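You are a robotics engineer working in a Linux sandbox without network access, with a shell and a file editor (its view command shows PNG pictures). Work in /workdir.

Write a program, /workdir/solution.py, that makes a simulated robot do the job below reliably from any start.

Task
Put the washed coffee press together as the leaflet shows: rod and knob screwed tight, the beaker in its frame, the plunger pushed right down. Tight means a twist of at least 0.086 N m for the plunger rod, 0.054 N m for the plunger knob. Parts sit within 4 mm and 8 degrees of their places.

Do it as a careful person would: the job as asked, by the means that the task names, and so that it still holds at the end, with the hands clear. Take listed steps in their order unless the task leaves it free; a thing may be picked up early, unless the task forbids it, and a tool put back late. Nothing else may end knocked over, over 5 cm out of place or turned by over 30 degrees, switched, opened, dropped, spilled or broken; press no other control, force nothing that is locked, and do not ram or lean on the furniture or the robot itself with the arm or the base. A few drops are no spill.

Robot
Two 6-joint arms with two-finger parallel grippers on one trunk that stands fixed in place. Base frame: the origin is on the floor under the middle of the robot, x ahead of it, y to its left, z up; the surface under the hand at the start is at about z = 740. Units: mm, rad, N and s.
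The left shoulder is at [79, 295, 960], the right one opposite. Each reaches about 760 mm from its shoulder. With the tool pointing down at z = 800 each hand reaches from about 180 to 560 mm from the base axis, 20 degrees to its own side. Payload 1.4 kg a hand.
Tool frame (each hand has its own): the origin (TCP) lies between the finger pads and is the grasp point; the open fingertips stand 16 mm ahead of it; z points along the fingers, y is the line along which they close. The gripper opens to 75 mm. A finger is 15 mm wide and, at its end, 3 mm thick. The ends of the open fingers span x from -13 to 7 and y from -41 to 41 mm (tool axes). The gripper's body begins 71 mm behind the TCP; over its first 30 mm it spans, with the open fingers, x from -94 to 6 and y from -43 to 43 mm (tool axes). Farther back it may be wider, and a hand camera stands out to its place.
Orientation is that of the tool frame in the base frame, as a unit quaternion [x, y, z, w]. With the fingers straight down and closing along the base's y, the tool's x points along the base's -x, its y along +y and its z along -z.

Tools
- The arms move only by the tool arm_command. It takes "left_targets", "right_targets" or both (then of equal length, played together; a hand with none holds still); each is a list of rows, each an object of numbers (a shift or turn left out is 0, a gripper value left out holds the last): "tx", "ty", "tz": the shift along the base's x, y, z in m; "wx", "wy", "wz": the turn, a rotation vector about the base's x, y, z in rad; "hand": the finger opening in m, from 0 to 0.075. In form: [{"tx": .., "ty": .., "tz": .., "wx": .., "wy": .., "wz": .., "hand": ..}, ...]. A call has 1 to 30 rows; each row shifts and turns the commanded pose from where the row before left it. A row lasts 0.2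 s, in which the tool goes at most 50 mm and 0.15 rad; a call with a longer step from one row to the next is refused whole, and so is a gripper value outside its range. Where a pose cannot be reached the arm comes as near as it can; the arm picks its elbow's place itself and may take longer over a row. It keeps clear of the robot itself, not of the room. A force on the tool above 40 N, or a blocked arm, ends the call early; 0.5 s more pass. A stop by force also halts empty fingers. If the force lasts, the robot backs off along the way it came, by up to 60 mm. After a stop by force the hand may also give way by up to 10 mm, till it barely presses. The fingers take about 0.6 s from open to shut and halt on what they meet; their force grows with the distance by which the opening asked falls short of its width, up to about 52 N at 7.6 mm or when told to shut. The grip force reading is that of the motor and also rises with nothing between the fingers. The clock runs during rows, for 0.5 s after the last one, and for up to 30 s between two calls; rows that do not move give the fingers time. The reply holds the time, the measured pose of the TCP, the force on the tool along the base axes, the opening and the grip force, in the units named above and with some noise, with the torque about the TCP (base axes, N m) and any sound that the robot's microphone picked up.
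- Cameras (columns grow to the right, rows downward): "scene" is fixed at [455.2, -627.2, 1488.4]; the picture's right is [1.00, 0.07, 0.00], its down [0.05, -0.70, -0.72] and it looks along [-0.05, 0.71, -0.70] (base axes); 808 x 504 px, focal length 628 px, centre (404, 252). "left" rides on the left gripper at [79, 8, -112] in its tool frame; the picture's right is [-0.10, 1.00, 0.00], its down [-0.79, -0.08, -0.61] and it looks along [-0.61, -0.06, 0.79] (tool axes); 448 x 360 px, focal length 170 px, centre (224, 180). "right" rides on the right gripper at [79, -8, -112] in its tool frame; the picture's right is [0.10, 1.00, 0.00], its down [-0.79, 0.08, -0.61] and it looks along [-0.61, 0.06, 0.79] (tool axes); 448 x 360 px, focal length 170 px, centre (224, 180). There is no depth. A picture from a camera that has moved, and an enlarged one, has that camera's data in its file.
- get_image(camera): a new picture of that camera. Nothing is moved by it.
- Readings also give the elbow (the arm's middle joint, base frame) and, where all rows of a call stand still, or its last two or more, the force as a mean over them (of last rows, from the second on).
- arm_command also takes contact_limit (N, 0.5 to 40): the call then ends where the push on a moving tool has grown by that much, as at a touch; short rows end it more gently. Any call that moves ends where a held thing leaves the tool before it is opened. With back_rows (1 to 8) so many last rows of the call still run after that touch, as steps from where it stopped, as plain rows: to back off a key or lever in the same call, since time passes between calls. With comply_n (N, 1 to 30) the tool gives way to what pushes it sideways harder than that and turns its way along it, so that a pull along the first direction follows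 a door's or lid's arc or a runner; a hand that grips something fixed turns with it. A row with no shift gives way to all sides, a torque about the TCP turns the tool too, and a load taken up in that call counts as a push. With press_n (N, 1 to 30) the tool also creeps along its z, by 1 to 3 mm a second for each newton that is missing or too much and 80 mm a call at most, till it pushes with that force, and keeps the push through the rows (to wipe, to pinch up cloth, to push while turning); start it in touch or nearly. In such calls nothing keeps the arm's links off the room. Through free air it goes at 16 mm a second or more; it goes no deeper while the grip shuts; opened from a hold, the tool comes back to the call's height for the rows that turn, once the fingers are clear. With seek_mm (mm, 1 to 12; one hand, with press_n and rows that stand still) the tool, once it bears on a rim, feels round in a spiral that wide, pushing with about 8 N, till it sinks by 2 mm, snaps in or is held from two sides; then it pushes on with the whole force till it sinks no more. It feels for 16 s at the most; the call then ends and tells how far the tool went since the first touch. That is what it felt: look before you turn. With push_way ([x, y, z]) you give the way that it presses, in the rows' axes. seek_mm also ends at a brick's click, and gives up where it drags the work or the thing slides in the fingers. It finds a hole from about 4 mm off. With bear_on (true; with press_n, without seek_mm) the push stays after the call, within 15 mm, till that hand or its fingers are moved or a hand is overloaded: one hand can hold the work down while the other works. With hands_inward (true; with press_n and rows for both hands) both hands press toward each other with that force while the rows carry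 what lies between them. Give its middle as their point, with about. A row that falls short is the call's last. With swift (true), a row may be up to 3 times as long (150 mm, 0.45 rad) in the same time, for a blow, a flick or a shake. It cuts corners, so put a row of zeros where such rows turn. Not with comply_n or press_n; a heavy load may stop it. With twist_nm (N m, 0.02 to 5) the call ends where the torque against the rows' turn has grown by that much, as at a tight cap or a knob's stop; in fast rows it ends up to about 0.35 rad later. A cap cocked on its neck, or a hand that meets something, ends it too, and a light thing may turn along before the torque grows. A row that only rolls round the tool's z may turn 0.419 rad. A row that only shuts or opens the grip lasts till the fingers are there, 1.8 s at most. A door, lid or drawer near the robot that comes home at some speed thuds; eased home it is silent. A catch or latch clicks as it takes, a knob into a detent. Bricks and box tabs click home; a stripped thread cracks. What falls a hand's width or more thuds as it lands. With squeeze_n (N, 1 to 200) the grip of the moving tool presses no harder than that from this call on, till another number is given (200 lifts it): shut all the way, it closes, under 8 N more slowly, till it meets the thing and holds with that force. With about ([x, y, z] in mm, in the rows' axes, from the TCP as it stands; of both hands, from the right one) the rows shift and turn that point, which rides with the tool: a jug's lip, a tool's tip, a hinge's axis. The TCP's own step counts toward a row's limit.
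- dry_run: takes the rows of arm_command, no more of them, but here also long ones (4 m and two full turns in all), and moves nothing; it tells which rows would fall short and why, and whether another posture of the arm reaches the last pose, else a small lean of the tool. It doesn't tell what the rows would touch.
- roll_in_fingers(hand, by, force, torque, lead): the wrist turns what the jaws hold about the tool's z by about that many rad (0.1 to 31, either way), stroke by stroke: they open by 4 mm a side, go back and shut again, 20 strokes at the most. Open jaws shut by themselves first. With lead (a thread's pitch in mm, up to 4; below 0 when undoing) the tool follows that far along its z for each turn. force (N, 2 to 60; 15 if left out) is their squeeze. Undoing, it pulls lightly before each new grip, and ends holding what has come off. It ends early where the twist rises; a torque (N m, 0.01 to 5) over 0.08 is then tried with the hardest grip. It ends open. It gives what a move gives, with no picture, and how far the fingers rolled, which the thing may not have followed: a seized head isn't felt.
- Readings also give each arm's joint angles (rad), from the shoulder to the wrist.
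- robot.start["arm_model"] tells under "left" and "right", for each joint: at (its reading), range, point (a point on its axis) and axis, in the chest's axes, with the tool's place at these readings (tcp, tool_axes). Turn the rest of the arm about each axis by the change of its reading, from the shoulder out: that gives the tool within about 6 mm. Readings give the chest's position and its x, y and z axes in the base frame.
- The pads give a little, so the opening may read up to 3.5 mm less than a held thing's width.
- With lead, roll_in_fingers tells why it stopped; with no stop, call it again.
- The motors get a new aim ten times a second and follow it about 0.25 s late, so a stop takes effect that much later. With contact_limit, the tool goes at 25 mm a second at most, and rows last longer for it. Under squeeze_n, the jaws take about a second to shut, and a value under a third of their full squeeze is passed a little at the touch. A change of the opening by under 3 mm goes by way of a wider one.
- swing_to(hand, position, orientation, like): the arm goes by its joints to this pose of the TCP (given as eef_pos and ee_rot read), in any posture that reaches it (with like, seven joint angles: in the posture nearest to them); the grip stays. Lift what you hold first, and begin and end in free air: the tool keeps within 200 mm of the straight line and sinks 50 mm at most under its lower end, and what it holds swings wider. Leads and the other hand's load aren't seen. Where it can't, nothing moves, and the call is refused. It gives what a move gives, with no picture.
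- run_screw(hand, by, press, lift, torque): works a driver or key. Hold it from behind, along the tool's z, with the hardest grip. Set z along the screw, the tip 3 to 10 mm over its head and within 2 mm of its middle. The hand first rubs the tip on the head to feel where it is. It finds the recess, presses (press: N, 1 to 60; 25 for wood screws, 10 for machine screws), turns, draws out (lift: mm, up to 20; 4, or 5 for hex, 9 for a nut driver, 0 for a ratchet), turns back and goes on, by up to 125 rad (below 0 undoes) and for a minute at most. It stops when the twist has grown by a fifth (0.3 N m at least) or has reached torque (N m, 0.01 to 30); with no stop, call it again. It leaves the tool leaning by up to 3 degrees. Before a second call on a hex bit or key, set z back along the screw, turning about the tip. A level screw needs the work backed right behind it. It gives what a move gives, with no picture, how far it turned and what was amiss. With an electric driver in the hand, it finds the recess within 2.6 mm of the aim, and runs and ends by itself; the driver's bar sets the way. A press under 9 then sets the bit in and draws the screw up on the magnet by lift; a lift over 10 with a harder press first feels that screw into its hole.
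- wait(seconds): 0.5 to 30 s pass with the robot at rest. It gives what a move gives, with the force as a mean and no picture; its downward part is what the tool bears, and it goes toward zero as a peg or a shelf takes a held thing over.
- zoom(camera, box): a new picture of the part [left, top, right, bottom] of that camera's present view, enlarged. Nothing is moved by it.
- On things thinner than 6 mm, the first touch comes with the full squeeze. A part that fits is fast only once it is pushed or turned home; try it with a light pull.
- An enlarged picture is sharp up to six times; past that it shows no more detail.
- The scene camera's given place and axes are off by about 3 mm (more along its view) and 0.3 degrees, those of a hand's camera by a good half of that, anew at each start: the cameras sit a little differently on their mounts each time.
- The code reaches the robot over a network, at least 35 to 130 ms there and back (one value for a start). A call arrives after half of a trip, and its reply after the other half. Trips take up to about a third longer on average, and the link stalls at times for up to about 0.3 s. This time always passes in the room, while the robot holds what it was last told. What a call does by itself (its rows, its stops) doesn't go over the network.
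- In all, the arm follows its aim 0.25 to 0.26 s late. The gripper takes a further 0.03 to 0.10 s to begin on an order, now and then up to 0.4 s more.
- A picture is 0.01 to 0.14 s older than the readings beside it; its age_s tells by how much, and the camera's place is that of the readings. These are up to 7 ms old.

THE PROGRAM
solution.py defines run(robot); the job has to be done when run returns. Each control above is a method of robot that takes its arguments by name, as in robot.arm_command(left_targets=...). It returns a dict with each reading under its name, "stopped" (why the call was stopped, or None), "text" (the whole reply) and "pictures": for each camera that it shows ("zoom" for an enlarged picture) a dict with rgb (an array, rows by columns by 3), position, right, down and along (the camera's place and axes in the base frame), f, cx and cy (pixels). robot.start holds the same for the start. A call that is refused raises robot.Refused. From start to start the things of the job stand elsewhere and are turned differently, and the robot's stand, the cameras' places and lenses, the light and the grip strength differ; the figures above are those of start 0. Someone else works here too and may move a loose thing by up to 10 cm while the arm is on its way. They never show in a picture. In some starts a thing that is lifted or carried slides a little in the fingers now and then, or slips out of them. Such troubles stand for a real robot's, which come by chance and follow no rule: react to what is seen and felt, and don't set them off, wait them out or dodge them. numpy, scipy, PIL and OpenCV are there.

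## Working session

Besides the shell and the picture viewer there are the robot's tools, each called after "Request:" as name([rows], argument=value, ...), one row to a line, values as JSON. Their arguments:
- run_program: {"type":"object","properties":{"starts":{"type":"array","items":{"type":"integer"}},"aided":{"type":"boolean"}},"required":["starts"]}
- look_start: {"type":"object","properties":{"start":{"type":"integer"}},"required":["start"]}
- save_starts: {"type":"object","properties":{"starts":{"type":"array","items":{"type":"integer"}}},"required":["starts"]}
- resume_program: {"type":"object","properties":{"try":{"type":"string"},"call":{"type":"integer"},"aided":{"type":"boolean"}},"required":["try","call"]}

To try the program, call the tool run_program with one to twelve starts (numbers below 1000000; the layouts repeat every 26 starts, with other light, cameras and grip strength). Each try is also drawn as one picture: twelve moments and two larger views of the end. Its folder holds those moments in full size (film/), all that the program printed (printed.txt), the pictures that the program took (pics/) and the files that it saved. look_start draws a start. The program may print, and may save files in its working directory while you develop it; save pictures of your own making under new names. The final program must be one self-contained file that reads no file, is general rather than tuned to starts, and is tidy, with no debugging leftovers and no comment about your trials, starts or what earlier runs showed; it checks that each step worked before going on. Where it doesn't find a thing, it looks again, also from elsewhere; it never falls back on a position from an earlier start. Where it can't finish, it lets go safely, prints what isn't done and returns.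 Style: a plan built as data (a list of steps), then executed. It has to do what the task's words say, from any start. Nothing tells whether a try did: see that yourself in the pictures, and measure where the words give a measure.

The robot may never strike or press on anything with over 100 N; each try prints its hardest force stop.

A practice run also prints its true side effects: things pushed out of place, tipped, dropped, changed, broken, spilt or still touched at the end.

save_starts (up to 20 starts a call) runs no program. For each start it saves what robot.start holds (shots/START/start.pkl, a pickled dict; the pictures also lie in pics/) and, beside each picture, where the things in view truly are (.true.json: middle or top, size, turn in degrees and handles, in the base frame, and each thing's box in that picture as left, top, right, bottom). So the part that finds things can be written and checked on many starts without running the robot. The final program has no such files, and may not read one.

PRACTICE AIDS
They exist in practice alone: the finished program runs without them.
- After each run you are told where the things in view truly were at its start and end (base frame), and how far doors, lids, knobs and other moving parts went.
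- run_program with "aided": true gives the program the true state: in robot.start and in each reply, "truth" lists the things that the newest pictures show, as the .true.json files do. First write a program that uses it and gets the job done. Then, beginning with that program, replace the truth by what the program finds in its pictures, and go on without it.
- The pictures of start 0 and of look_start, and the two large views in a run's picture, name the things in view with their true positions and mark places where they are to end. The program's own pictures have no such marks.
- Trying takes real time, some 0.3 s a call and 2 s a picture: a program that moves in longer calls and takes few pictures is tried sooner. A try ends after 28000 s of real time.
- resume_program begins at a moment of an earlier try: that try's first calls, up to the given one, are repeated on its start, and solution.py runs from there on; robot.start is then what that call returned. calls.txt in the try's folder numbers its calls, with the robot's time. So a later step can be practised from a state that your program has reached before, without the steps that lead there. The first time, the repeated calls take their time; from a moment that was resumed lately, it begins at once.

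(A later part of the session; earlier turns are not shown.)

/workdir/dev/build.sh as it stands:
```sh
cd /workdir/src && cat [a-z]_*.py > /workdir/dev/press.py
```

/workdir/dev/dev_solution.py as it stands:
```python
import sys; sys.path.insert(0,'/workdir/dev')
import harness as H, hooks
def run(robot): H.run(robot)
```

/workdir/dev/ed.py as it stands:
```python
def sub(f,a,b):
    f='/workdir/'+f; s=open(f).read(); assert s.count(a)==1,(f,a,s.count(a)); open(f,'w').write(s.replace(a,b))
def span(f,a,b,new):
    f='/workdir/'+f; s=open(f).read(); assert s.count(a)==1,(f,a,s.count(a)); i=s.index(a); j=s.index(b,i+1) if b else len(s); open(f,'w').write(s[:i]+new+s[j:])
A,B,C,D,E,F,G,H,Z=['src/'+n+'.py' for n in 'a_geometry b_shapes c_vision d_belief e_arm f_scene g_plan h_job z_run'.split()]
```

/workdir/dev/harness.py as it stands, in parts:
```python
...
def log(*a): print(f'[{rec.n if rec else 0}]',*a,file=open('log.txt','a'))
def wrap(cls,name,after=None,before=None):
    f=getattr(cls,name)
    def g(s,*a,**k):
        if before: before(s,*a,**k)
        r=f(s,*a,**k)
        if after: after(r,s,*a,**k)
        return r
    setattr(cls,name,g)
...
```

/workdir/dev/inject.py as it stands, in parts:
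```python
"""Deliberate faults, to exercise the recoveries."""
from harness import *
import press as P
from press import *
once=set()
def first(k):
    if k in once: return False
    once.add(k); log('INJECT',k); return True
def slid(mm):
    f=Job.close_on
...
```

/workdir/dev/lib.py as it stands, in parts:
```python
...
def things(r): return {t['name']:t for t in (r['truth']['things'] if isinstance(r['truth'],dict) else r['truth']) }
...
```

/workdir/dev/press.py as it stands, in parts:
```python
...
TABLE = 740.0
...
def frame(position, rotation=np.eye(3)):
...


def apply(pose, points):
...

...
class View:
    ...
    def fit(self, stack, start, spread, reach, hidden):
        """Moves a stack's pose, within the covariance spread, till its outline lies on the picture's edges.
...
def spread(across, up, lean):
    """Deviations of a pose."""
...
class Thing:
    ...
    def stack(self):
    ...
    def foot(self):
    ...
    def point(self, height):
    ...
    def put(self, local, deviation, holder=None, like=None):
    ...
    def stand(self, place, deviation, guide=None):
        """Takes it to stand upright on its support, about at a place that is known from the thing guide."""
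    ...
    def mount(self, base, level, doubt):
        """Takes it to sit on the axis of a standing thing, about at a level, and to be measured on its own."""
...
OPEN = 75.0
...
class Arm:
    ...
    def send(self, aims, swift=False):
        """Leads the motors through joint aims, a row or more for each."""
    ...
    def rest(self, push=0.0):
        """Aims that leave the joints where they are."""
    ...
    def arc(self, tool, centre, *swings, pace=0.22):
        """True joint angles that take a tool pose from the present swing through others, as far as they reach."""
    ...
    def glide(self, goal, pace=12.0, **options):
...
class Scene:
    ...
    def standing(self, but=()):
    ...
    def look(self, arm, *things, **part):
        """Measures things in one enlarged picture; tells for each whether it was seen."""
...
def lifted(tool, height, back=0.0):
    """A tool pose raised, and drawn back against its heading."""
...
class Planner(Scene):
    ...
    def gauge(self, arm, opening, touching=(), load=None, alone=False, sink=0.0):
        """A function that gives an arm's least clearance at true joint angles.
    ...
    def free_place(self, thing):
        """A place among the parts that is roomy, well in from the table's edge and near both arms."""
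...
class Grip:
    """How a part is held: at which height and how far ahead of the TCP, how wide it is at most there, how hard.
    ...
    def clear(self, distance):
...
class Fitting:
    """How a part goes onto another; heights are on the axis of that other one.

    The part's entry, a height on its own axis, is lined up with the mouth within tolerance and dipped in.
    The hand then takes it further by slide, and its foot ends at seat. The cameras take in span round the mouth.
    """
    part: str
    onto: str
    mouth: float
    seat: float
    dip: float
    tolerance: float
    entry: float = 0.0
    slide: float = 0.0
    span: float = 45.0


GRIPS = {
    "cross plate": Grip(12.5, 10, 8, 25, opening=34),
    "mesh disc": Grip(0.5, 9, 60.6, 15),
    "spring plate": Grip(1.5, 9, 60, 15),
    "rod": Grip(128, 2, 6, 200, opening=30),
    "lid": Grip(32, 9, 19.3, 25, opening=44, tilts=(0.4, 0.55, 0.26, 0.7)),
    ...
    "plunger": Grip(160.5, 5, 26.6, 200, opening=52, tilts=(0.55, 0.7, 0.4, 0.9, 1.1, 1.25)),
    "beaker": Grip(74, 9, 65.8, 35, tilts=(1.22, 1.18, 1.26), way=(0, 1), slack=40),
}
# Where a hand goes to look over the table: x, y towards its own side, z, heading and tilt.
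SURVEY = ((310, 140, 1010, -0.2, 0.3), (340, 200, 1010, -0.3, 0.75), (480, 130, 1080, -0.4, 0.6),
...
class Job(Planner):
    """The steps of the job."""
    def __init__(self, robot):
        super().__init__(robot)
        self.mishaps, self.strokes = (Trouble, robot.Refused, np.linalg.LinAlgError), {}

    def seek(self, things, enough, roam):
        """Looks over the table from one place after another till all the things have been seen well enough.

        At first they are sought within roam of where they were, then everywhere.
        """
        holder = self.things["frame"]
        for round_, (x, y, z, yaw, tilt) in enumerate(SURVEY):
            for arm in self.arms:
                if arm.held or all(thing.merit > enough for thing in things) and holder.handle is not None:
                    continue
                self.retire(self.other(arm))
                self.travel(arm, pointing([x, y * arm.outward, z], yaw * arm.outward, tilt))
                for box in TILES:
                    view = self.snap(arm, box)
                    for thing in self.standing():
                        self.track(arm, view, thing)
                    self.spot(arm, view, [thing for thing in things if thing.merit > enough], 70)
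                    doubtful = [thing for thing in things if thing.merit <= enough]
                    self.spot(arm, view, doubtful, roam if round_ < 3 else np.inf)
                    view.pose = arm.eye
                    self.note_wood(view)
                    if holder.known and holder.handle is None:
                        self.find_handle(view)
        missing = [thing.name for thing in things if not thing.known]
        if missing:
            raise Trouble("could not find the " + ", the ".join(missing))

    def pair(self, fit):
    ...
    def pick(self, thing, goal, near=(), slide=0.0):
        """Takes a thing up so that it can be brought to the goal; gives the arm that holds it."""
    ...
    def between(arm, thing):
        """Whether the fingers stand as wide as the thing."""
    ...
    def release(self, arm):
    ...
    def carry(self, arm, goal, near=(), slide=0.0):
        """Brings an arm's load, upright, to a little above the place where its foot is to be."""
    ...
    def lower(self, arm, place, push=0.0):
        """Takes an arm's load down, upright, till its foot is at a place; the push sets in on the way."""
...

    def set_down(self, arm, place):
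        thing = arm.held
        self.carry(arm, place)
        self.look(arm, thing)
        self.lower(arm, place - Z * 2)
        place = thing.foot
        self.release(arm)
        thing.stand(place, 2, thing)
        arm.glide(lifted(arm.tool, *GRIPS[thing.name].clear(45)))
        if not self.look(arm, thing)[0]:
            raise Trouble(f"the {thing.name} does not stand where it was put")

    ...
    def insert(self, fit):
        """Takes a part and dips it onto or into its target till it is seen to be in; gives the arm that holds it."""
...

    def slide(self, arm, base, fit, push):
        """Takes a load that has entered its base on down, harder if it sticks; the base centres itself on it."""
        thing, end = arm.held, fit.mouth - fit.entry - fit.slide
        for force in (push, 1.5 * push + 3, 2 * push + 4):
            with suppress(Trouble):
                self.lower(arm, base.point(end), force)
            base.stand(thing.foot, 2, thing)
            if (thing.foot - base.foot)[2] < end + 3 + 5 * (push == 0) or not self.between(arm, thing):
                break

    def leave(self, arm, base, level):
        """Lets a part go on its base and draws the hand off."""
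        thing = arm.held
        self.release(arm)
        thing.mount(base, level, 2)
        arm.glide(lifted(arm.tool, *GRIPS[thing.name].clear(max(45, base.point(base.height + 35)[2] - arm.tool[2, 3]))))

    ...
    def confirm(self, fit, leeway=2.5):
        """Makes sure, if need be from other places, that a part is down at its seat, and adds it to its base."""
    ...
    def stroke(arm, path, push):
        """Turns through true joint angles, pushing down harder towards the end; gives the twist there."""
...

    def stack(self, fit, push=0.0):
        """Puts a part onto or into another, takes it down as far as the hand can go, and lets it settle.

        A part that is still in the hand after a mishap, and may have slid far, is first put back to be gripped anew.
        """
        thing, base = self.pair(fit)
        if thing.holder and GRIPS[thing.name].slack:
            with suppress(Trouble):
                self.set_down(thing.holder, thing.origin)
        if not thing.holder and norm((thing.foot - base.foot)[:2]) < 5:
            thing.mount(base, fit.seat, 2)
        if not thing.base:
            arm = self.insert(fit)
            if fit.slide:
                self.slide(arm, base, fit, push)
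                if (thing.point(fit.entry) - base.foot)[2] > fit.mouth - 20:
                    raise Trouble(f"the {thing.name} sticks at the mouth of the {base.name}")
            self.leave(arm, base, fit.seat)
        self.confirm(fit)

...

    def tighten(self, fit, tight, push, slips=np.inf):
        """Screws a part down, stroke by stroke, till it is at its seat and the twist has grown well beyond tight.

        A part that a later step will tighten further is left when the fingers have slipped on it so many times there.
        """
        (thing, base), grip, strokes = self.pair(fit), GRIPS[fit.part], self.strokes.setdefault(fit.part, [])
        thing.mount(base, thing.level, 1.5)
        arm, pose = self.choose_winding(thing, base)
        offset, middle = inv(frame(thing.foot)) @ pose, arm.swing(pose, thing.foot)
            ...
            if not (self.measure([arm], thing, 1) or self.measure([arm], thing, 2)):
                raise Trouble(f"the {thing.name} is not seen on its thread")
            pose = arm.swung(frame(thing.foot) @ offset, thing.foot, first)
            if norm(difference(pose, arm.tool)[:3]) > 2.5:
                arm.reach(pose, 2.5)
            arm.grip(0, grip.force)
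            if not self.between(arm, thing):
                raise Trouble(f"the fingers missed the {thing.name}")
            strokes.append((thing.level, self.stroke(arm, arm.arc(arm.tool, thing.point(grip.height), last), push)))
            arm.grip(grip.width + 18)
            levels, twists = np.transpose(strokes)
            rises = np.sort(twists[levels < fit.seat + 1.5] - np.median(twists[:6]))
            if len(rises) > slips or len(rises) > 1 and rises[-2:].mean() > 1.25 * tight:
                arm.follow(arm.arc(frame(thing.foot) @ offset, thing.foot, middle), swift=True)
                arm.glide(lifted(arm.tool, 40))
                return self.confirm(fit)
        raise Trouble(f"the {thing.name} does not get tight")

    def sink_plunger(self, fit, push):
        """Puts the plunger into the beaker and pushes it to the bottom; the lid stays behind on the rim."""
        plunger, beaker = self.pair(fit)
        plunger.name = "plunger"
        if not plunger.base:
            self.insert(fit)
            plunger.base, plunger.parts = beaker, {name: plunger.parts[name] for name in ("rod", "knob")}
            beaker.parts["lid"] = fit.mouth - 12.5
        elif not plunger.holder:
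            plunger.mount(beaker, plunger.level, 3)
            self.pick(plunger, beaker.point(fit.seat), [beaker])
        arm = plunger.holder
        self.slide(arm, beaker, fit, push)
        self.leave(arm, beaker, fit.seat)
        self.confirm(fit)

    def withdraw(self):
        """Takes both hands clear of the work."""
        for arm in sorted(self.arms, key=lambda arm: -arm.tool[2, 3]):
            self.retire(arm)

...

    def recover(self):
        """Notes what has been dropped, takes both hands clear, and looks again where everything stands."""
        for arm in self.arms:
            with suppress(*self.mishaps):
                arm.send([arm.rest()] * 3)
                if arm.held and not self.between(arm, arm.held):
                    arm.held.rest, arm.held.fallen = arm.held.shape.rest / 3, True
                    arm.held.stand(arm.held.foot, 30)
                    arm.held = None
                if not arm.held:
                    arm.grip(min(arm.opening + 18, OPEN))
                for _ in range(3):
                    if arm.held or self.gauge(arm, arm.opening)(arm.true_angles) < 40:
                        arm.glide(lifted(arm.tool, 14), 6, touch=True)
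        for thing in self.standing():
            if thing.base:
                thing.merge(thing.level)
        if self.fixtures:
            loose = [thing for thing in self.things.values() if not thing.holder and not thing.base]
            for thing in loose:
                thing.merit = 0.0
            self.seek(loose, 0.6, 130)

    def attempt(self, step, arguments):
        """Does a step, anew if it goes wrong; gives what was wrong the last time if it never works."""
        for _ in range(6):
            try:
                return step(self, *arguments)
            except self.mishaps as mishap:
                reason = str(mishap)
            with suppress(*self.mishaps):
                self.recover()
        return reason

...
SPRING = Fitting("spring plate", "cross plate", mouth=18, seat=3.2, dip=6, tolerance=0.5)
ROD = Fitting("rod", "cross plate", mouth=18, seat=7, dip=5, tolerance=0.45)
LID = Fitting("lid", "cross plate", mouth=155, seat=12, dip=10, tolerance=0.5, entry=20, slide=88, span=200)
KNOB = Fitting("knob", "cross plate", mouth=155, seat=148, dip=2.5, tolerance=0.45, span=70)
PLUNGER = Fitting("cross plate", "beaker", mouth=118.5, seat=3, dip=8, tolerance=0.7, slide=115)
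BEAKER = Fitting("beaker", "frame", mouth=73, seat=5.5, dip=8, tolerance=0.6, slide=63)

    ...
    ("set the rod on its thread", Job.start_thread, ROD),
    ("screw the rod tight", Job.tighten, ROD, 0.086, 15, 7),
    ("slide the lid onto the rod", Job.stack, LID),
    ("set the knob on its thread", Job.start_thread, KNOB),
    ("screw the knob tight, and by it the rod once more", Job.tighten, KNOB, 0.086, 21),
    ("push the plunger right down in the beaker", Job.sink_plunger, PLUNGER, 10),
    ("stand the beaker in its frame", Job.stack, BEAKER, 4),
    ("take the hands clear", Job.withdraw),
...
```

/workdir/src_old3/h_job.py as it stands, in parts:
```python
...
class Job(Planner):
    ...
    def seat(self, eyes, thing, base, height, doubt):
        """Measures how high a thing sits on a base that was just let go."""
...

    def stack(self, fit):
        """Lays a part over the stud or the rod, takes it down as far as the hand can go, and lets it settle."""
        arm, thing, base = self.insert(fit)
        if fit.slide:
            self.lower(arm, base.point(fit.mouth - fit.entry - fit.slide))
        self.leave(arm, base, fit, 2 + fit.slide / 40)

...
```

```bash
cd /workdir/dev; python3 - <<'E'
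from ed import *
sub(H,'''way=(0, 1), slack=40),
}''','''way=(0, 1), slack=40),
    "hanging plunger": Grip(122, 9, 71, 35, way=(0, 1), slack=15),
}''')
sub(H,'''    The part's entry, a height on its own axis, is lined up with the mouth within tolerance and dipped in.
    The hand then takes it further by slide, and its foot ends at seat. The cameras take in span round the mouth.
''','''    The part's entry, a height on its own axis, is lined up with the mouth within tolerance and dipped in. The hand
    then takes it further by slide, with push, and its foot ends at seat. The cameras take in span round the mouth.
''')
sub(H,'''    slide: float = 0.0
    span: float = 45.0
''','''    slide: float = 0.0
    push: float = 0.0
    span: float = 45.0
''')
sub(H,'''        self.mishaps, self.strokes = (Trouble, robot.Refused, np.linalg.LinAlgError), {}
''','''        self.mishaps, self.strokes = (Trouble, robot.Refused, np.linalg.LinAlgError), {}
        self.plunger_parts, self.plunger_in = {}, False
''')
span(H,'    def set_down(self, arm, place):','        place = thing.foot\n','''    def set_down(self, arm, place, slide=0.0):
        """Stands an arm's load at a place; the hand goes on down by slide before it lets go."""
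        thing = arm.held
        self.carry(arm, place, slide=slide)
        self.look(arm, thing)
        self.lower(arm, place - Z * (2 + slide))
''')
span(H,'    def slide(self, arm, base, fit, push):','    def leave(','''    def slide(self, arm, base, fit):
        """Takes a load that has entered its base on down, harder if it sticks; the base centres itself on it."""
        thing, end = arm.held, fit.mouth - fit.entry - fit.slide
        for force in (fit.push, 1.5 * fit.push + 3, 2 * fit.push + 4):
            with suppress(Trouble):
                self.lower(arm, base.point(end), force)
            base.stand(thing.foot, 2, thing)
            if (thing.foot - base.foot)[2] < end + 3 + 5 * (fit.push == 0) or not self.between(arm, thing):
                break

''')
span(H,'    def stack(self, fit, push=0.0):','        if not thing.holder and norm((thing.foot - base.foot)','''    def stack(self, fit):
        """Puts a part onto or into another, takes it down as far as the hand can go, and lets it settle."""
        thing, base = self.pair(fit)
''')
sub(H,'''                self.slide(arm, base, fit, push)
''','''                self.slide(arm, base, fit)
''')
sub(H,'def tighten(self, fit, tight, push, slips=np.inf):','def tighten(self, fit, tight, slips=np.inf):')
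sub(H,'''            strokes.append((thing.level, self.stroke(arm, arm.arc(arm.tool, thing.point(grip.height), last), push)))
''','''            path = arm.arc(arm.tool, thing.point(grip.height), last)
            strokes.append((thing.level, self.stroke(arm, path, fit.push)))
''')
span(H,'    def sink_plunger(self, fit, push):','    def withdraw(','''    def sink_plunger(self, fit):
        """Puts the plunger into the beaker and pushes it to the bottom; the lid stays behind on the rim."""
        plunger, beaker = self.pair(fit)
        plunger.name = "plunger"
        if not plunger.base:
            self.insert(fit)
            self.plunger_parts = plunger.parts
            plunger.base, plunger.parts = beaker, {name: plunger.parts[name] for name in ("rod", "knob")}
            beaker.parts["lid"] = fit.mouth - 12.5
        elif not plunger.holder:
            plunger.mount(beaker, plunger.level, 3)
            self.pick(plunger, beaker.point(fit.seat), [beaker])
        arm = plunger.holder
        self.slide(arm, beaker, fit)
        self.leave(arm, beaker, fit.seat)
        self.confirm(fit)
        self.plunger_in = True

    def seat_beaker(self, fit, plunger_fit):
        """Stands the beaker in its frame; a plunger that has come out of it on the way is first put back."""
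        if not self.plunger_in:
            self.sink_plunger(plunger_fit)
        self.stack(fit)

''')
span(H,'    def recover(self):','        for thing in self.standing():\n            if thing.base:','''    def lose_beaker(self, arm):
        """Notes that the beaker has slid from under the lid, by which the fingers are left holding the plunger."""
        beaker, plunger, grip = arm.held, self.things["cross plate"], GRIPS["hanging plunger"]
        plunger.name, plunger.base, plunger.parts = "hanging plunger", None, self.plunger_parts
        plunger.put(inv(arm.tool) @ frame(apply(arm.tool, Z * grip.ahead) - Z * grip.height), spread(4, 4, 0.1), arm)
        arm.held, self.plunger_in, beaker.parts, beaker.fallen = plunger, False, {"beaker": 0.0}, True
        beaker.stand(beaker.origin, 30)

    def get_clear(self, arm):
        """Finds out what a hand still holds, and lifts it off the work."""
        arm.send([arm.rest()] * 3)
        thing = arm.held
        if thing and arm.opening < GRIPS[thing.name].width / 2:
            arm.held, thing.rest, thing.fallen = None, thing.shape.rest / 3, True
            thing.stand(thing.foot, 30)
        if not arm.held:
            arm.grip(min(arm.opening + 18, OPEN))
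        for _ in range(3):
            if arm.held or self.gauge(arm, arm.opening)(arm.true_angles) < 40:
                arm.glide(lifted(arm.tool, 14), 6, touch=True)
        if arm.held and thing.name == "beaker" and not any(self.look(arm, thing)[0] for _ in range(2)):
            self.lose_beaker(arm)

    def recover(self):
        """Takes both hands clear, and looks again where everything stands."""
        for arm in self.arms:
            with suppress(*self.mishaps):
                self.get_clear(arm)
''')
span(H,'    def attempt(self, step, arguments):',None,'''    def put_back(self):
        """Puts down what has slid in the fingers, or may have slid far, so that it can be gripped anew."""
        for arm in self.arms:
            name = arm.held and arm.held.name
            if name == "beaker":
                self.set_down(arm, arm.held.origin)
            elif name == "hanging plunger":
                self.set_down(arm, self.free_place(arm.held), 45)
            elif name and not self.between(arm, arm.held):
                self.set_down(arm, self.free_place(arm.held))

    def attempt(self, step, arguments):
        """Does a step, anew if it goes wrong; gives what was wrong the last time if it never works."""
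        for _ in range(6):
            try:
                return step(self, *arguments)
            except self.mishaps as mishap:
                reason = str(mishap)
            for remedy in (self.recover, self.put_back):
                with suppress(*self.mishaps):
                    remedy()
        return reason

    def give_up(self):
        """Puts down what the hands hold, where there is room or where it was or right below, and takes them clear."""
        ways = (lambda arm: self.set_down(arm, self.free_place(arm.held)),
                lambda arm: self.set_down(arm, arm.held.origin),
                lambda arm: self.lower(arm, np.r_[arm.held.foot[:2], TABLE]), self.release)
        for arm, way in product(self.arms, ways):
            with suppress(*self.mishaps):
                if arm.held:
                    way(arm)
        with suppress(*self.mishaps):
            self.withdraw()

''')
sub(Z,'''seat=7, dip=5, tolerance=0.45)''','''seat=7, dip=5, tolerance=0.45, push=15)''')
sub(Z,'''tolerance=0.45, span=70)''','''tolerance=0.45, push=21, span=70)''')
sub(Z,'''slide=115)''','''slide=115, push=10)''')
sub(Z,'''slide=63)''','''slide=63, push=4)''')
sub(Z,'ROD, 0.086, 15, 7)','ROD, 0.086, 7)')
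sub(Z,'KNOB, 0.086, 21)','KNOB, 0.086)')
sub(Z,'Job.sink_plunger, PLUNGER, 10)','Job.sink_plunger, PLUNGER)')
sub(Z,'Job.stack, BEAKER, 4)','Job.seat_beaker, BEAKER, PLUNGER)')
E
cat >> hooks.py <<'E'
wrap(Job,'lose_beaker',None,lambda s,a:log('LOSE BEAKER',a.opening))
wrap(Job,'set_down',None,lambda s,a,p,*k:log('SET DOWN',a.held.name,p))
E
cat >> inject.py <<'E'
def slip_out(height=0):
    """After the first lift the fingers loosen, so that the beaker slides until they catch the lid."""
    f=Job.close_on
    def g(s,arm,t,pose):
        f(s,arm,t,pose)
        if t.name=='beaker' and t.holder and first('slipout'):
            if height: arm.glide(lifted(arm.tool,height),6)
            arm.grip(67.5); arm.glide(lifted(arm.tool,55-height),6,touch=True); arm.grip(0,35); log('opening now',arm.opening)
    Job.close_on=g
E
sh build.sh; awk 'length>120' press.py; python3 sim.py '[0]' '[0,5]'
```

```text
0/0 9s cr:l0.26 [462, 413] me:r0.26 sp:r0.40 ro:l0.26 sw3.0 li:r0.55 kn:r0.26 sw3.0 pl:r1.25 be:r1.22
5/0 11s cr:r0.26 [438, 360] me:l0.26 sp:l0.40 ro:l0.40 sw3.0 li:r0.55 kn:r0.26 sw3.0 pl:r0.55 be:l1.22
2 of 2
```

```bash
cd /workdir/dev; python3 - <<'E'
from ed import *
span(H,'    def give_up(self):',None,'''    def give_up(self):
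        """Puts down what the hands hold, where there is room or where it was or right below, and takes them clear."""
        for arm, back in product(self.arms, (False, True)):
            with suppress(*self.mishaps):
                if arm.held:
                    self.set_down(arm, arm.held.origin if back else self.free_place(arm.held))
        for arm in self.arms:
            with suppress(*self.mishaps):
                if arm.held:
                    self.lower(arm, np.r_[arm.held.foot[:2], TABLE])
                    self.release(arm)
        with suppress(*self.mishaps):
            self.withdraw()

''')
sub(H,'''is lined up with the mouth within tolerance and dipped in. The hand
    then takes it further by slide, with push, and its foot ends at seat. The cameras take in span round the mouth.
''','''is lined up with the mouth within tolerance and dipped in.
    The hand then slides it further or screws it down, bearing on it with push, and its foot ends at seat.
    The cameras take in span round the mouth.
''')
E
sh build.sh; cd ..; cat > solution.py <<'E'
import sys; sys.path.insert(0,'/workdir/dev')
import harness as H, hooks, inject as I
def run(robot):
    I.slip_out(0)
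    H.run(robot)
E
```

```text
(no output)
```

Request:
run_program(starts=[116,135])

```text
start 116: the program ran to its end; ended at 1312 s after 676 calls; force stops 0; side effects: none; picture: runs/043_start116/film.png
truly, at the start (base frame, mm): cross plate middle [445.0, -4.0, 749.0], turned -100.0 degrees; mesh disc middle [401.0, 264.0, 759.0], turned -95.0 degrees; spring plate middle [495.0, 255.0, 760.0], turned -95.0 degrees; press lid middle [372.0, 103.0, 759.0], turned 150.0 degrees; glass beaker middle [612.0, -94.0, 799.0], turned 126.0 degrees; press frame middle [521.0, 106.0, 793.0], turned -169.0 degrees; plunger rod middle [575.0, 248.0, 822.0], turned 175.0 degrees; plunger knob middle [331.0, -139.0, 752.0], turned -130.0 degrees; drying board middle [481.0, 257.0, 749.0], turned -95.0 degrees; pizza box lid flap middle [485.0, 427.0, 741.0], turned to 0.0 degrees (shut 90.0, open 0.0); pizza box right lid wing middle [376.0, 537.0, 741.0], turned to 0.0 degrees (shut 90.0, open 0.0); tea towel middle [436.0, -357.0, 757.0]; pizza box lid middle [485.0, 541.0, 741.0], turned to 0.0 degrees (shut 90.0, open 0.0)
truly, at the end (base frame, mm): cross plate middle [534.0, 100.0, 758.0], turned -114.0 degrees; mesh disc middle [533.0, 100.0, 752.0], turned -149.0 degrees; spring plate middle [533.0, 101.0, 754.0], turned -149.0 degrees; press lid middle [534.0, 101.0, 871.0], turned 114.0 degrees; glass beaker middle [534.0, 100.0, 805.0], turned 141.0 degrees; press frame middle [513.0, 104.0, 793.0], turned 171.0 degrees; plunger rod middle [534.0, 100.0, 830.0], turned 114.0 degrees; plunger knob middle [534.0, 100.0, 909.0], turned -156.0 degrees; tea towel middle [436.0, -357.0, 757.0]; drying board middle [480.0, 256.0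, 749.0], turned -96.0 degrees; pizza box lid flap middle [485.0, 427.0, 741.0], turned to 0.0 degrees (shut 90.0, open 0.0); pizza box right lid wing middle [376.0, 537.0, 741.0], turned to 0.0 degrees (shut 90.0, open 0.0); pizza box lid middle [485.0, 541.0, 741.0], turned to 0.0 degrees (shut 90.0, open 0.0)
truly, parts that move: pizza box lid flap turns from 90 (shut) to 0 (open) degrees: 0 at the start, 0 to 0 on the way, 0 at the end; pizza box right lid wing turns from 90 (shut) to 0 (open) degrees: 0 at the start, 0 to 0 on the way, 0 at the end; pizza box lid turns from 90 (shut) to 0 (open) degrees: 0 at the start, 0 to 0 on the way, 0 at the end; pizza box left lid wing turns from 90 (shut) to 0 (open) degrees: 0 at the start, 0 to 0 on the way, 0 at the end; pizza box right back ear turns from 90 (shut) to 0 (open) degrees: 0 at the start, 0 to 0 on the way, 0 at the end; pizza box back wall turns from 90 (shut) to 0 (open) degrees: -0 at the start, -0 to -0 on the way, -0 at the end; pizza box left back ear turns from 90 (shut) to 0 (open) degrees: 0 at the start, 0 to 0 on the way, 0 at the end

start 135: the program ran to its end; ended at 1104 s after 607 calls; force stops 0; side effects: none; picture: runs/043_start135/film.png
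truly, at the start (base frame, mm): cross plate middle [378.0, -125.0, 749.0], turned -112.0 degrees; mesh disc middle [351.0, 108.0, 759.0], turned -97.0 degrees; spring plate middle [445.0, 96.0, 760.0], turned -97.0 degrees; press lid middle [550.0, -265.0, 759.0], turned -90.0 degrees; glass beaker middle [425.0, -286.0, 799.0], turned -107.0 degrees; press frame middle [501.0, -120.0, 793.0], turned -109.0 degrees; plunger rod middle [525.0, 85.0, 822.0], turned 173.0 degrees; plunger knob middle [282.0, -234.0, 752.0], turned -18.0 degrees; drying board middle [431.0, 97.0, 749.0], turned -97.0 degrees; pizza box lid flap middle [435.0, 277.0, 741.0], turned to 0.0 degrees (shut 90.0, open 0.0); pizza box right lid wing middle [326.0, 387.0, 741.0], turned to 0.0 degrees (shut 90.0, open 0.0); pizza box lid middle [435.0, 391.0, 741.0], turned to 0.0 degrees (shut 90.0, open 0.0); tea towel middle [386.0, -507.0, 757.0]
truly, at the end (base frame, mm): cross plate middle [500.0, -87.0, 758.0], turned 82.0 degrees; mesh disc middle [500.0, -88.0, 752.0], turned 4.0 degrees; spring plate middle [500.0, -88.0, 754.0], turned -2.0 degrees; press lid middle [500.0, -87.0, 871.0], turned -54.0 degrees; glass beaker middle [500.0, -88.0, 805.0], turned -101.0 degrees; press frame middle [499.0, -110.0, 793.0], turned -92.0 degrees; plunger rod middle [500.0, -87.0, 830.0], turned -91.0 degrees; plunger knob middle [500.0, -87.0, 909.0], turned -79.0 degrees; pizza box right lid wing middle [326.0, 387.0, 741.0], turned to 0.0 degrees (shut 90.0, open 0.0); pizza box lid flap middle [435.0, 277.0, 741.0], turned to 0.0 degrees (shut 90.0, open 0.0); pizza box lid middle [435.0, 391.0, 741.0], turned to 0.0 degrees (shut 90.0, open 0.0); tea towel middle [386.0, -507.0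, 757.0]; pizza box right back ear middle [317.0, 510.0, 741.0], turned to 0.0 degrees (shut 90.0, open 0.0); drying board middle [430.0, 97.0, 749.0], turned -98.0 degrees; pizza box back wall middle [435.0, 509.0, 741.0], turned to -0.0 degrees (shut 90.0, open 0.0); pizza box left lid wing middle [544.0, 387.0, 741.0], turned to 0.0 degrees (shut 90.0, open 0.0)
truly, parts that move: pizza box lid flap turns from 90 (shut) to 0 (open) degrees: 0 at the start, 0 to 0 on the way, 0 at the end; pizza box right lid wing turns from 90 (shut) to 0 (open) degrees: 0 at the start, 0 to 0 on the way, 0 at the end; pizza box lid turns from 90 (shut) to 0 (open) degrees: 0 at the start, 0 to 0 on the way, 0 at the end; pizza box left lid wing turns from 90 (shut) to 0 (open) degrees: 0 at the start, 0 to 0 on the way, 0 at the end; pizza box right back ear turns from 90 (shut) to 0 (open) degrees: 0 at the start, 0 to 0 on the way, 0 at the end; pizza box back wall turns from 90 (shut) to 0 (open) degrees: -0 at the start, -0 to -0 on the way, -0 at the end; pizza box right side turns from 90 (shut) to 0 (open) degrees: 0 at the start, 0 to 0 on the way, 0 at the end; pizza box left back ear turns from 90 (shut) to 0 (open) degrees: 0 at the start, 0 to 0 on the way, 0 at the end
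```

```bash
cd /workdir; dev/sm.sh 043; for s in 116 135; do awk '/INJECT slipout/{f=1} f' runs/043_start$s/log.txt | grep -v -E 'nudge|spot . \[\]' | head -75 | cut -c1-150; echo; done
```

```text
== 043_start116 
  s1 [36] RELOCATE cross plate
  s3 [119] TROUBLE lost sight of the spring plate ['stack', 'insert', '<lambda>', 'dip', 'align', 'watch']
  s10 [560] TROUBLE the beaker is out of the hand ['seat_beaker', 'stack', 'insert', '<lambda>', 'dip', 'align', 'watch', 'check_hold']
  rod: 13.8/.12 13.7/.08 13.4/.13 13.0/.10 12.5/.11 12.0/.08 11.5/.05 11.0/.12 10.5/.09 9.9/.12 9.5/.10 9.0/.20 8.4/.22 7.2/.23
  knob: 151.2/.08 150.8/.12 150.4/.13 150.2/.12 149.8/.13 149.6/.09 149.2/.12 148.8/.10 148.6/.14 148.0/.10 147.7/.12 147.3/.32
  hangs True True | wiggle s9 | slid slide 47.6 -0.3 0.5 5.6 | levels 3.1 3.3 13.2 1.2 1.3 5.7
== 043_start135 
  s10 [504] TROUBLE something is in the way of the left arm ['seat_beaker', 'stack', 'insert', 'present', 'carry', 'travel', 'follow']
  rod: 13.4/.10 13.3/.11 12.9/.07 12.5/.07 12.0/.08 11.5/.09 10.9/.06 10.5/.11 9.9/.10 9.4/.09 9.0/.07 8.4/.26 7.3/.25
  knob: 151.4/.06 150.9/.03 150.8/.04 150.5/.04 150.3/.03 150.0/.04 149.7/.11 149.3/.05 149.1/.03 148.6/.04 148.2/.03 147.7/.28
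  hangs True True | wiggle s9 | slid slide 49.3 3.3 4.8 | levels 2.2 3.2 12.8 3.0 1.7 5.9
[548] INJECT slipout
[549]   grip r 67.5 -> 69.4
[550]   glide r miss [-1.5 -0.3 -5.9 -0.5  1.3  0.1]
[551]   grip r 0 -> 68.5
[551] opening now 68.5
[553]   travel r [522.6 114.7 960.4] miss [ 1.6 -4.2 -3.6 -0.4  0.5 -0.7]
[554]    r beaker NO q0.23 n123 s-1.0 sd2.1 
[554]    r frame NO - sd2.6 
[556]   travel l [460.1 266.8 992.3] miss [ 2.3 -1.2  5.1 -0.1 -0.4 -0.2]
[557]    l frame ok q0.66 n238 s1.5 sd3.2 [-0.1  0.1  0. ]
[558]    l beaker NO q0.18 n240 s-1.0 sd4.8 
[558]    refit beaker False [0. 0. 0.]
[559]    l frame ok q0.65 n175 s1.0 sd0.2 [ 0.1 -0.1 -0. ]
[559]    l beaker NO q0.30 n87 s-1.0 sd4.8 
[559]    refit beaker False [0. 0. 0.]
[560]    r frame NO - sd2.6 
[560]    r beaker NO q0.20 n95 s-1.0 sd2.1 
[560] TROUBLE the beaker is out of the hand ['seat_beaker', 'stack', 'insert', '<lambda>', 'dip', 'align', 'watch', 'check_hold']
[560] RECOVER
[562]   grip l 63.2 -> 63.2
[564]   glide r miss [-1.8 -2.  -5.3 -0.9  0.8  0. ]
[565]   glide r miss [-2.  -1.5 -3.5 -0.9  0.7  0. ]
[566]   glide r miss [-1.5 -1.7 -3.4 -0.8  0.6  0. ]
[567]    r beaker NO q0.19 n136 s-1.0 sd2.1 
[568]    r beaker NO q0.19 n116 s-1.0 sd2.1 
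[568] LOSE BEAKER 68.5
[572]   travel l [ 310.  140. 1010.] miss [ 1.1 -0.1  2.8 -0.1 -0.2 -0.6]
[573]    l frame ok q0.52 n139 s1.1 sd2.3 [-0.   0.1 -0. ]
[573]    l beaker NO q0.41 n36 s-1.0 sd30.2 
[574]    l frame ok q0.58 n226 s0.5 sd0.5 [ 0. -0. -0.]
[574]    l beaker NO - sd30.2 
[574]    spot l [('frame', 531, 116, 0.9)]
[576]   travel l [ 340.  200. 1010.] miss [ 2.1  0.7  1.8  0.2 -0.4 -0.1]
[577]    l frame ok q0.69 n227 s1.5 sd2.6 [-0.  0. -0.]
[577]    l beaker NO q0.48 n324 s-1.0 sd30.2 
[577]    spot l [('frame', 531, 116, 1.9)]
[578]    l frame ok q0.74 n155 s0.6 sd0.2 [-0.  0.  0.]
[578]    l beaker NO - sd30.2 
[578]    spot l [('frame', 531, 116, 2.9)]
[580]   travel l [ 480.  130. 1080.] miss [-0.9 -2.5  0.9  0.1 -0.3 -0.3]
[581]    l frame ok q0.68 n171 s0.6 sd2.2 [ 0. -0. -0.]
[581]    l beaker NO q0.49 n323 s-1.0 sd30.2 
[581]    spot l [('frame', 531, 116, 3.8)]
[582]    l frame ok q0.69 n131 s0.5 sd0.3 [ 0. -0. -0.]
[582]    l beaker NO - sd30.2 
[582]    spot l [('frame', 531, 116, 4.6)]
[584]   travel l [ 320.  260. 1000.] miss [ 2.8 -0.   3.3  0.1 -0.2 -0.1]
[585]    l frame ok q0.68 n225 s1.6 sd2.5 [-0.1  0.1 -0. ]
[585]    l beaker ok q0.52 n275 s0.4 sd30.2 [-9.2 -3.5  0.2]
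[585]    spot l [('frame', 531, 116, 5.6)]
[585]    spot l [('beaker', 580, -101, 0.7)]
[586]    l frame NO - sd0.2 
[586]    l beaker NO - sd0.3 
[586] SET DOWN hanging plunger [506.   4. 740.]
[589]   travel r [499.1  -0.9 910. ] miss [-0.5 -0.4  4.3  0.3 -0.3 -0.1]
[590]    r hangin NO q0.32 n256 s-1.0 sd9.5 
[593]   grip r 75.0 -> 75.1
[594]   glide r miss [-0.8  1.6 -0.7 -0.1  0.   0.2]
[595]    r hangin ok q0.42 n550 s2.1 sd5.0 [-9.2  0.9 -0. ]
[595] grasp plunger right tilt 0.90 [34.9 28.7 99.5  0.2  0.   0. ]
[597]   travel r [500.6   7.3 958.6] miss [-1.2  4.   1.5  0.2 -0.1  0.3]
[598]   grip r 52 -> 52.2
[599]    r plunge ok q0.47 n154 s2.4 sd2.4 [-2.1 -1.4 -0. ]
[600]   glide r miss [-1.8  1.8 -0.4  0.  -0.   0.3]
[601]    r plunge ok q0.50 n280 s2.2 sd1.8 [-0.2 -0.1 -0. ]
[602]   glide r miss [-1.5  1.9 -0.7 -0.   0.1  0.3]
[605]   grip r 0 -> 24.9
[606]   glide r miss [-0.   0.3  0.7 -0.1  0.  -0. ]
[608]   travel r [ 578.  -102.7 1053.2] miss [-3.3  4.3  0.8  0.3 -0.1  0.5]
[609]    r plunge ok q0.51 n262 s1.2 sd2.8 [ 1.   0.2 -0.6]
[609]    r beaker NO - sd3.4 
[611]   travel l [ 518.7   -5.2 1008.6] miss [ 2.6 -3.2  6.2 -0.5 -0.6 -0.1]
[612]    l beaker ok q0.59 n269 s1.0 sd2.7 [ 1.5 -1.2 -1. ]
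[613]    l beaker ok q0.61 n208 s0.8 sd0.4 [ 0.4 -0.4 -0.3]
[613]    l plunge ok q0.33 n263 s2.9 sd2.0 [-2.3 -1.6  1.3]

[499] INJECT slipout
[500]   grip l 67.5 -> 67.2
[501]   glide l miss [ -4.5   7.4 -25.1   3.5   2.1  -0. ]
[502]   grip l 0 -> 0.0
[502] opening now 0.0
[504] TROUBLE something is in the way of the left arm ['seat_beaker', 'stack', 'insert', 'present', 'carry', 'travel', 'follow']
[504] RECOVER
[506]   grip l 18.0 -> 18.0
[508]   grip r 63.0 -> 62.8
[510]   travel l [ 310.  140. 1010.] miss [ 2.2 -0.2 -5.7  0.2  0.2 -0.2]
[511]    l frame ok q0.71 n133 s1.1 sd2.6 [ 0.1  0.  -0. ]
[511]    l beaker ok q0.55 n98 s1.9 sd30.3 [-13.9  11.   -0.6]
[511]    spot l [('frame', 512, -90, 1.1)]
[512]    l frame NO - sd0.4 
[512]    l beaker NO - sd1.6 
[515]   travel r [ 310. -140. 1010.] miss [-2.7  0.3  0.1  0.1  0.2  0. ]
[516]    r frame ok q0.67 n126 s1.1 sd2.2 [ 0.  0. -0.]
[516]    r beaker NO q0.32 n181 s-1.0 sd3.2 
[516]    spot r [('frame', 512, -90, 2.1)]
[517]    r frame ok q0.65 n126 s1.0 sd0.4 [ 0.  0. -0.]
[517]    r beaker NO q0.31 n163 s-1.0 sd3.2 
[517]    spot r [('frame', 512, -90, 3.0)]
[520]   travel l [ 340.  200. 1010.] miss [-1.1 -0.1 -4.1  0.4  0.4 -0.3]
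[521]    l frame ok q0.72 n126 s1.5 sd2.9 [-0.1  0.1 -0. ]
[521]    l beaker NO q0.24 n363 s-1.0 sd1.8 
[521]    spot l [('frame', 512, -90, 4.1)]
[522]    l frame NO - sd0.4 
[522]    l beaker NO - sd1.7 
[525]   travel r [ 340. -200. 1010.] miss [ 0.4 -0.2  1.7  0.  -0.3  0. ]
[526]    r frame ok q0.66 n52 s1.3 sd2.4 [-0.  0. -0.]
[526]    r beaker ok q0.36 n131 s2.9 sd3.7 [ 3.6 -3.5 -2.3]
[527]    r frame ok q0.68 n128 s1.8 sd0.5 [ 0.  0. -0.]
[527]    r beaker NO q0.26 n358 s-1.0 sd0.6 
[527]    spot r [('frame', 512, -90, 5.1)]
[530]   travel l [ 480.  130. 1080.] miss [-3.3  0.2 -1.   0.3  0.4 -0.2]
[531]    l frame ok q0.71 n129 s1.3 sd2.5 [-0. -0. -0.]
[531]    l beaker NO q0.21 n353 s-1.0 sd1.4 
[531]    spot l [('frame', 512, -90, 6.1)]
[532]    l frame NO - sd0.3 
[532]    l beaker NO - sd1.4 
[535]   travel r [ 480. -130. 1080.] miss [-2.3 -0.4  1.1 -0.2 -0.2 -0.3]
[536]    r frame NO - sd2.5 
[536]    r beaker NO q0.20 n115 s-1.0 sd2.5 
[537]    r frame ok q0.41 n46 s0.9 sd2.5 [ 0.1  0.1 -0. ]
[537]    r beaker NO q0.20 n253 s-1.0 sd1.0 
[540]   travel l [ 320.  260. 1000.] miss [-0.4 -1.3 -0.3  0.4  0.3 -0.4]
[541]    l frame ok q0.75 n111 s1.1 sd3.0 [-0. -0. -0.]
[541]    l beaker NO q0.24 n248 s-1.0 sd1.3 
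[541]    spot l [('frame', 512, -90, 7.2)]
[542]    l frame NO - sd0.4 
[542]    l beaker NO - sd1.3 
[545]   travel r [ 320. -260. 1000.] miss [-1.1 -1.1  0.3 -0.3  0.2  0.1]
[546]    r frame NO - sd2.4 
[546]    r beaker NO - sd2.4 
[546]    spot r [('beaker', 401, -277, 0.9)]
[547]    r frame ok q0.73 n225 s1.0 sd2.4 [-0. -0. -0.]
[547]    r beaker ok q0.57 n290 s0.5 sd0.3 [ 0.2 -0.  -0.4]
[547]    spot r [('frame', 512, -90, 8.2), ('beaker', 403, -276, 1.8)]
[547] grasp beaker left tilt 1.22 [-59.3  60.3  80.2 -30.4   0.   -0. ]
[550]   travel l [ 370.2 -221.7  816.4] miss [ 0.2 -0.3  3.7 -0.  -0.3 -0.5]
[551]   grip l 75.0 -> 75.2
[552]    l beaker ok q0.50 n262 s2.3 sd2.4 [-0.1  0.6  0.1]
[553]   glide l miss [-2.5  0.2 -4.3  0.3  0.2 -0.3]
[554]    l beaker ok q0.49 n245 s3.0 sd1.9 [-0.7  0.6  0.3]
[555]   glide l miss [-2.9 -0.6 -2.   0.4  0.2 -0.3]
[558]   grip l 0 -> 65.6
[559]   glide l miss [ 1.  -2.4 12.3 -1.1 -0.7  0. ]
[561]   travel l [507.2 -81.2 960.2] miss [-0.7 -4.6  6.  -0.7 -0.7 -0.3]
[562]    l beaker ok q0.62 n122 s1.2 sd2.2 [ 0.4 -0.7 -1.4]
[562]    l frame NO - sd2.2 
[564]   travel r [ 357.8 -153.3  992.8] miss [ 1.8  0.1  0.1  0.1 -0.3 -0. ]
[565]    r frame ok q0.63 n236 s0.9 sd2.5 [ 0.   0.1 -0. ]
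[566]    r beaker ok q0.56 n282 s0.8 sd1.9 [ 0.  -0.2 -0.4]
[567]    r frame ok q0.59 n174 s0.8 sd0.2 [ 0.  0. -0.]
[567]    r beaker ok q0.64 n74 s1.1 sd0.3 [0.4 0.5 0.1]
```

```bash
cd /workdir; grep -h -E 'STEP (0|10) |END' runs/043_start*/log.txt runs/042_start*/log.txt | cut -c1-120; nproc; uptime; df -h /workdir | tail -1; du -sh runs
```

```text
[0] STEP 0 find the parts t 0 05:05:24
[537] STEP 10 stand the beaker in its frame t 1050.0 05:22:35
[676] END 1311.7 05:27:50
[0] STEP 0 find the parts t 0 05:05:21
[490] STEP 10 stand the beaker in its frame t 890.0 05:19:36
[607] END 1103.9 05:23:13
[0] STEP 0 find the parts t 0 04:14:16
[728] STEP 10 stand the beaker in its frame t 1281.0 04:36:19
[0] STEP 0 find the parts t 0 04:14:16
[696] STEP 10 stand the beaker in its frame t 1217.3 04:36:21
[841] END 1439.6 04:41:24
[0] STEP 0 find the parts t 0 04:14:17
[690] STEP 10 stand the beaker in its frame t 1244.8 04:37:05
[802] END 1429.5 04:41:17
[0] STEP 0 find the parts t 0 04:14:16
[672] STEP 10 stand the beaker in its frame t 1261.7 04:36:52
[799] END 1451.4 04:41:19
2
 05:30:02 up 12:16,  0 users,  load average: 0.28, 0.23, 0.24
/dev/vda        252G   14G   69G  17% /
12G	runs
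```

```bash
cd /workdir; cp dev/dev_solution.py solution.py; cp dev/press.py fallback_043.py; rm -rf runs/00* runs/01* runs/02*
```

```text
(no output)
```

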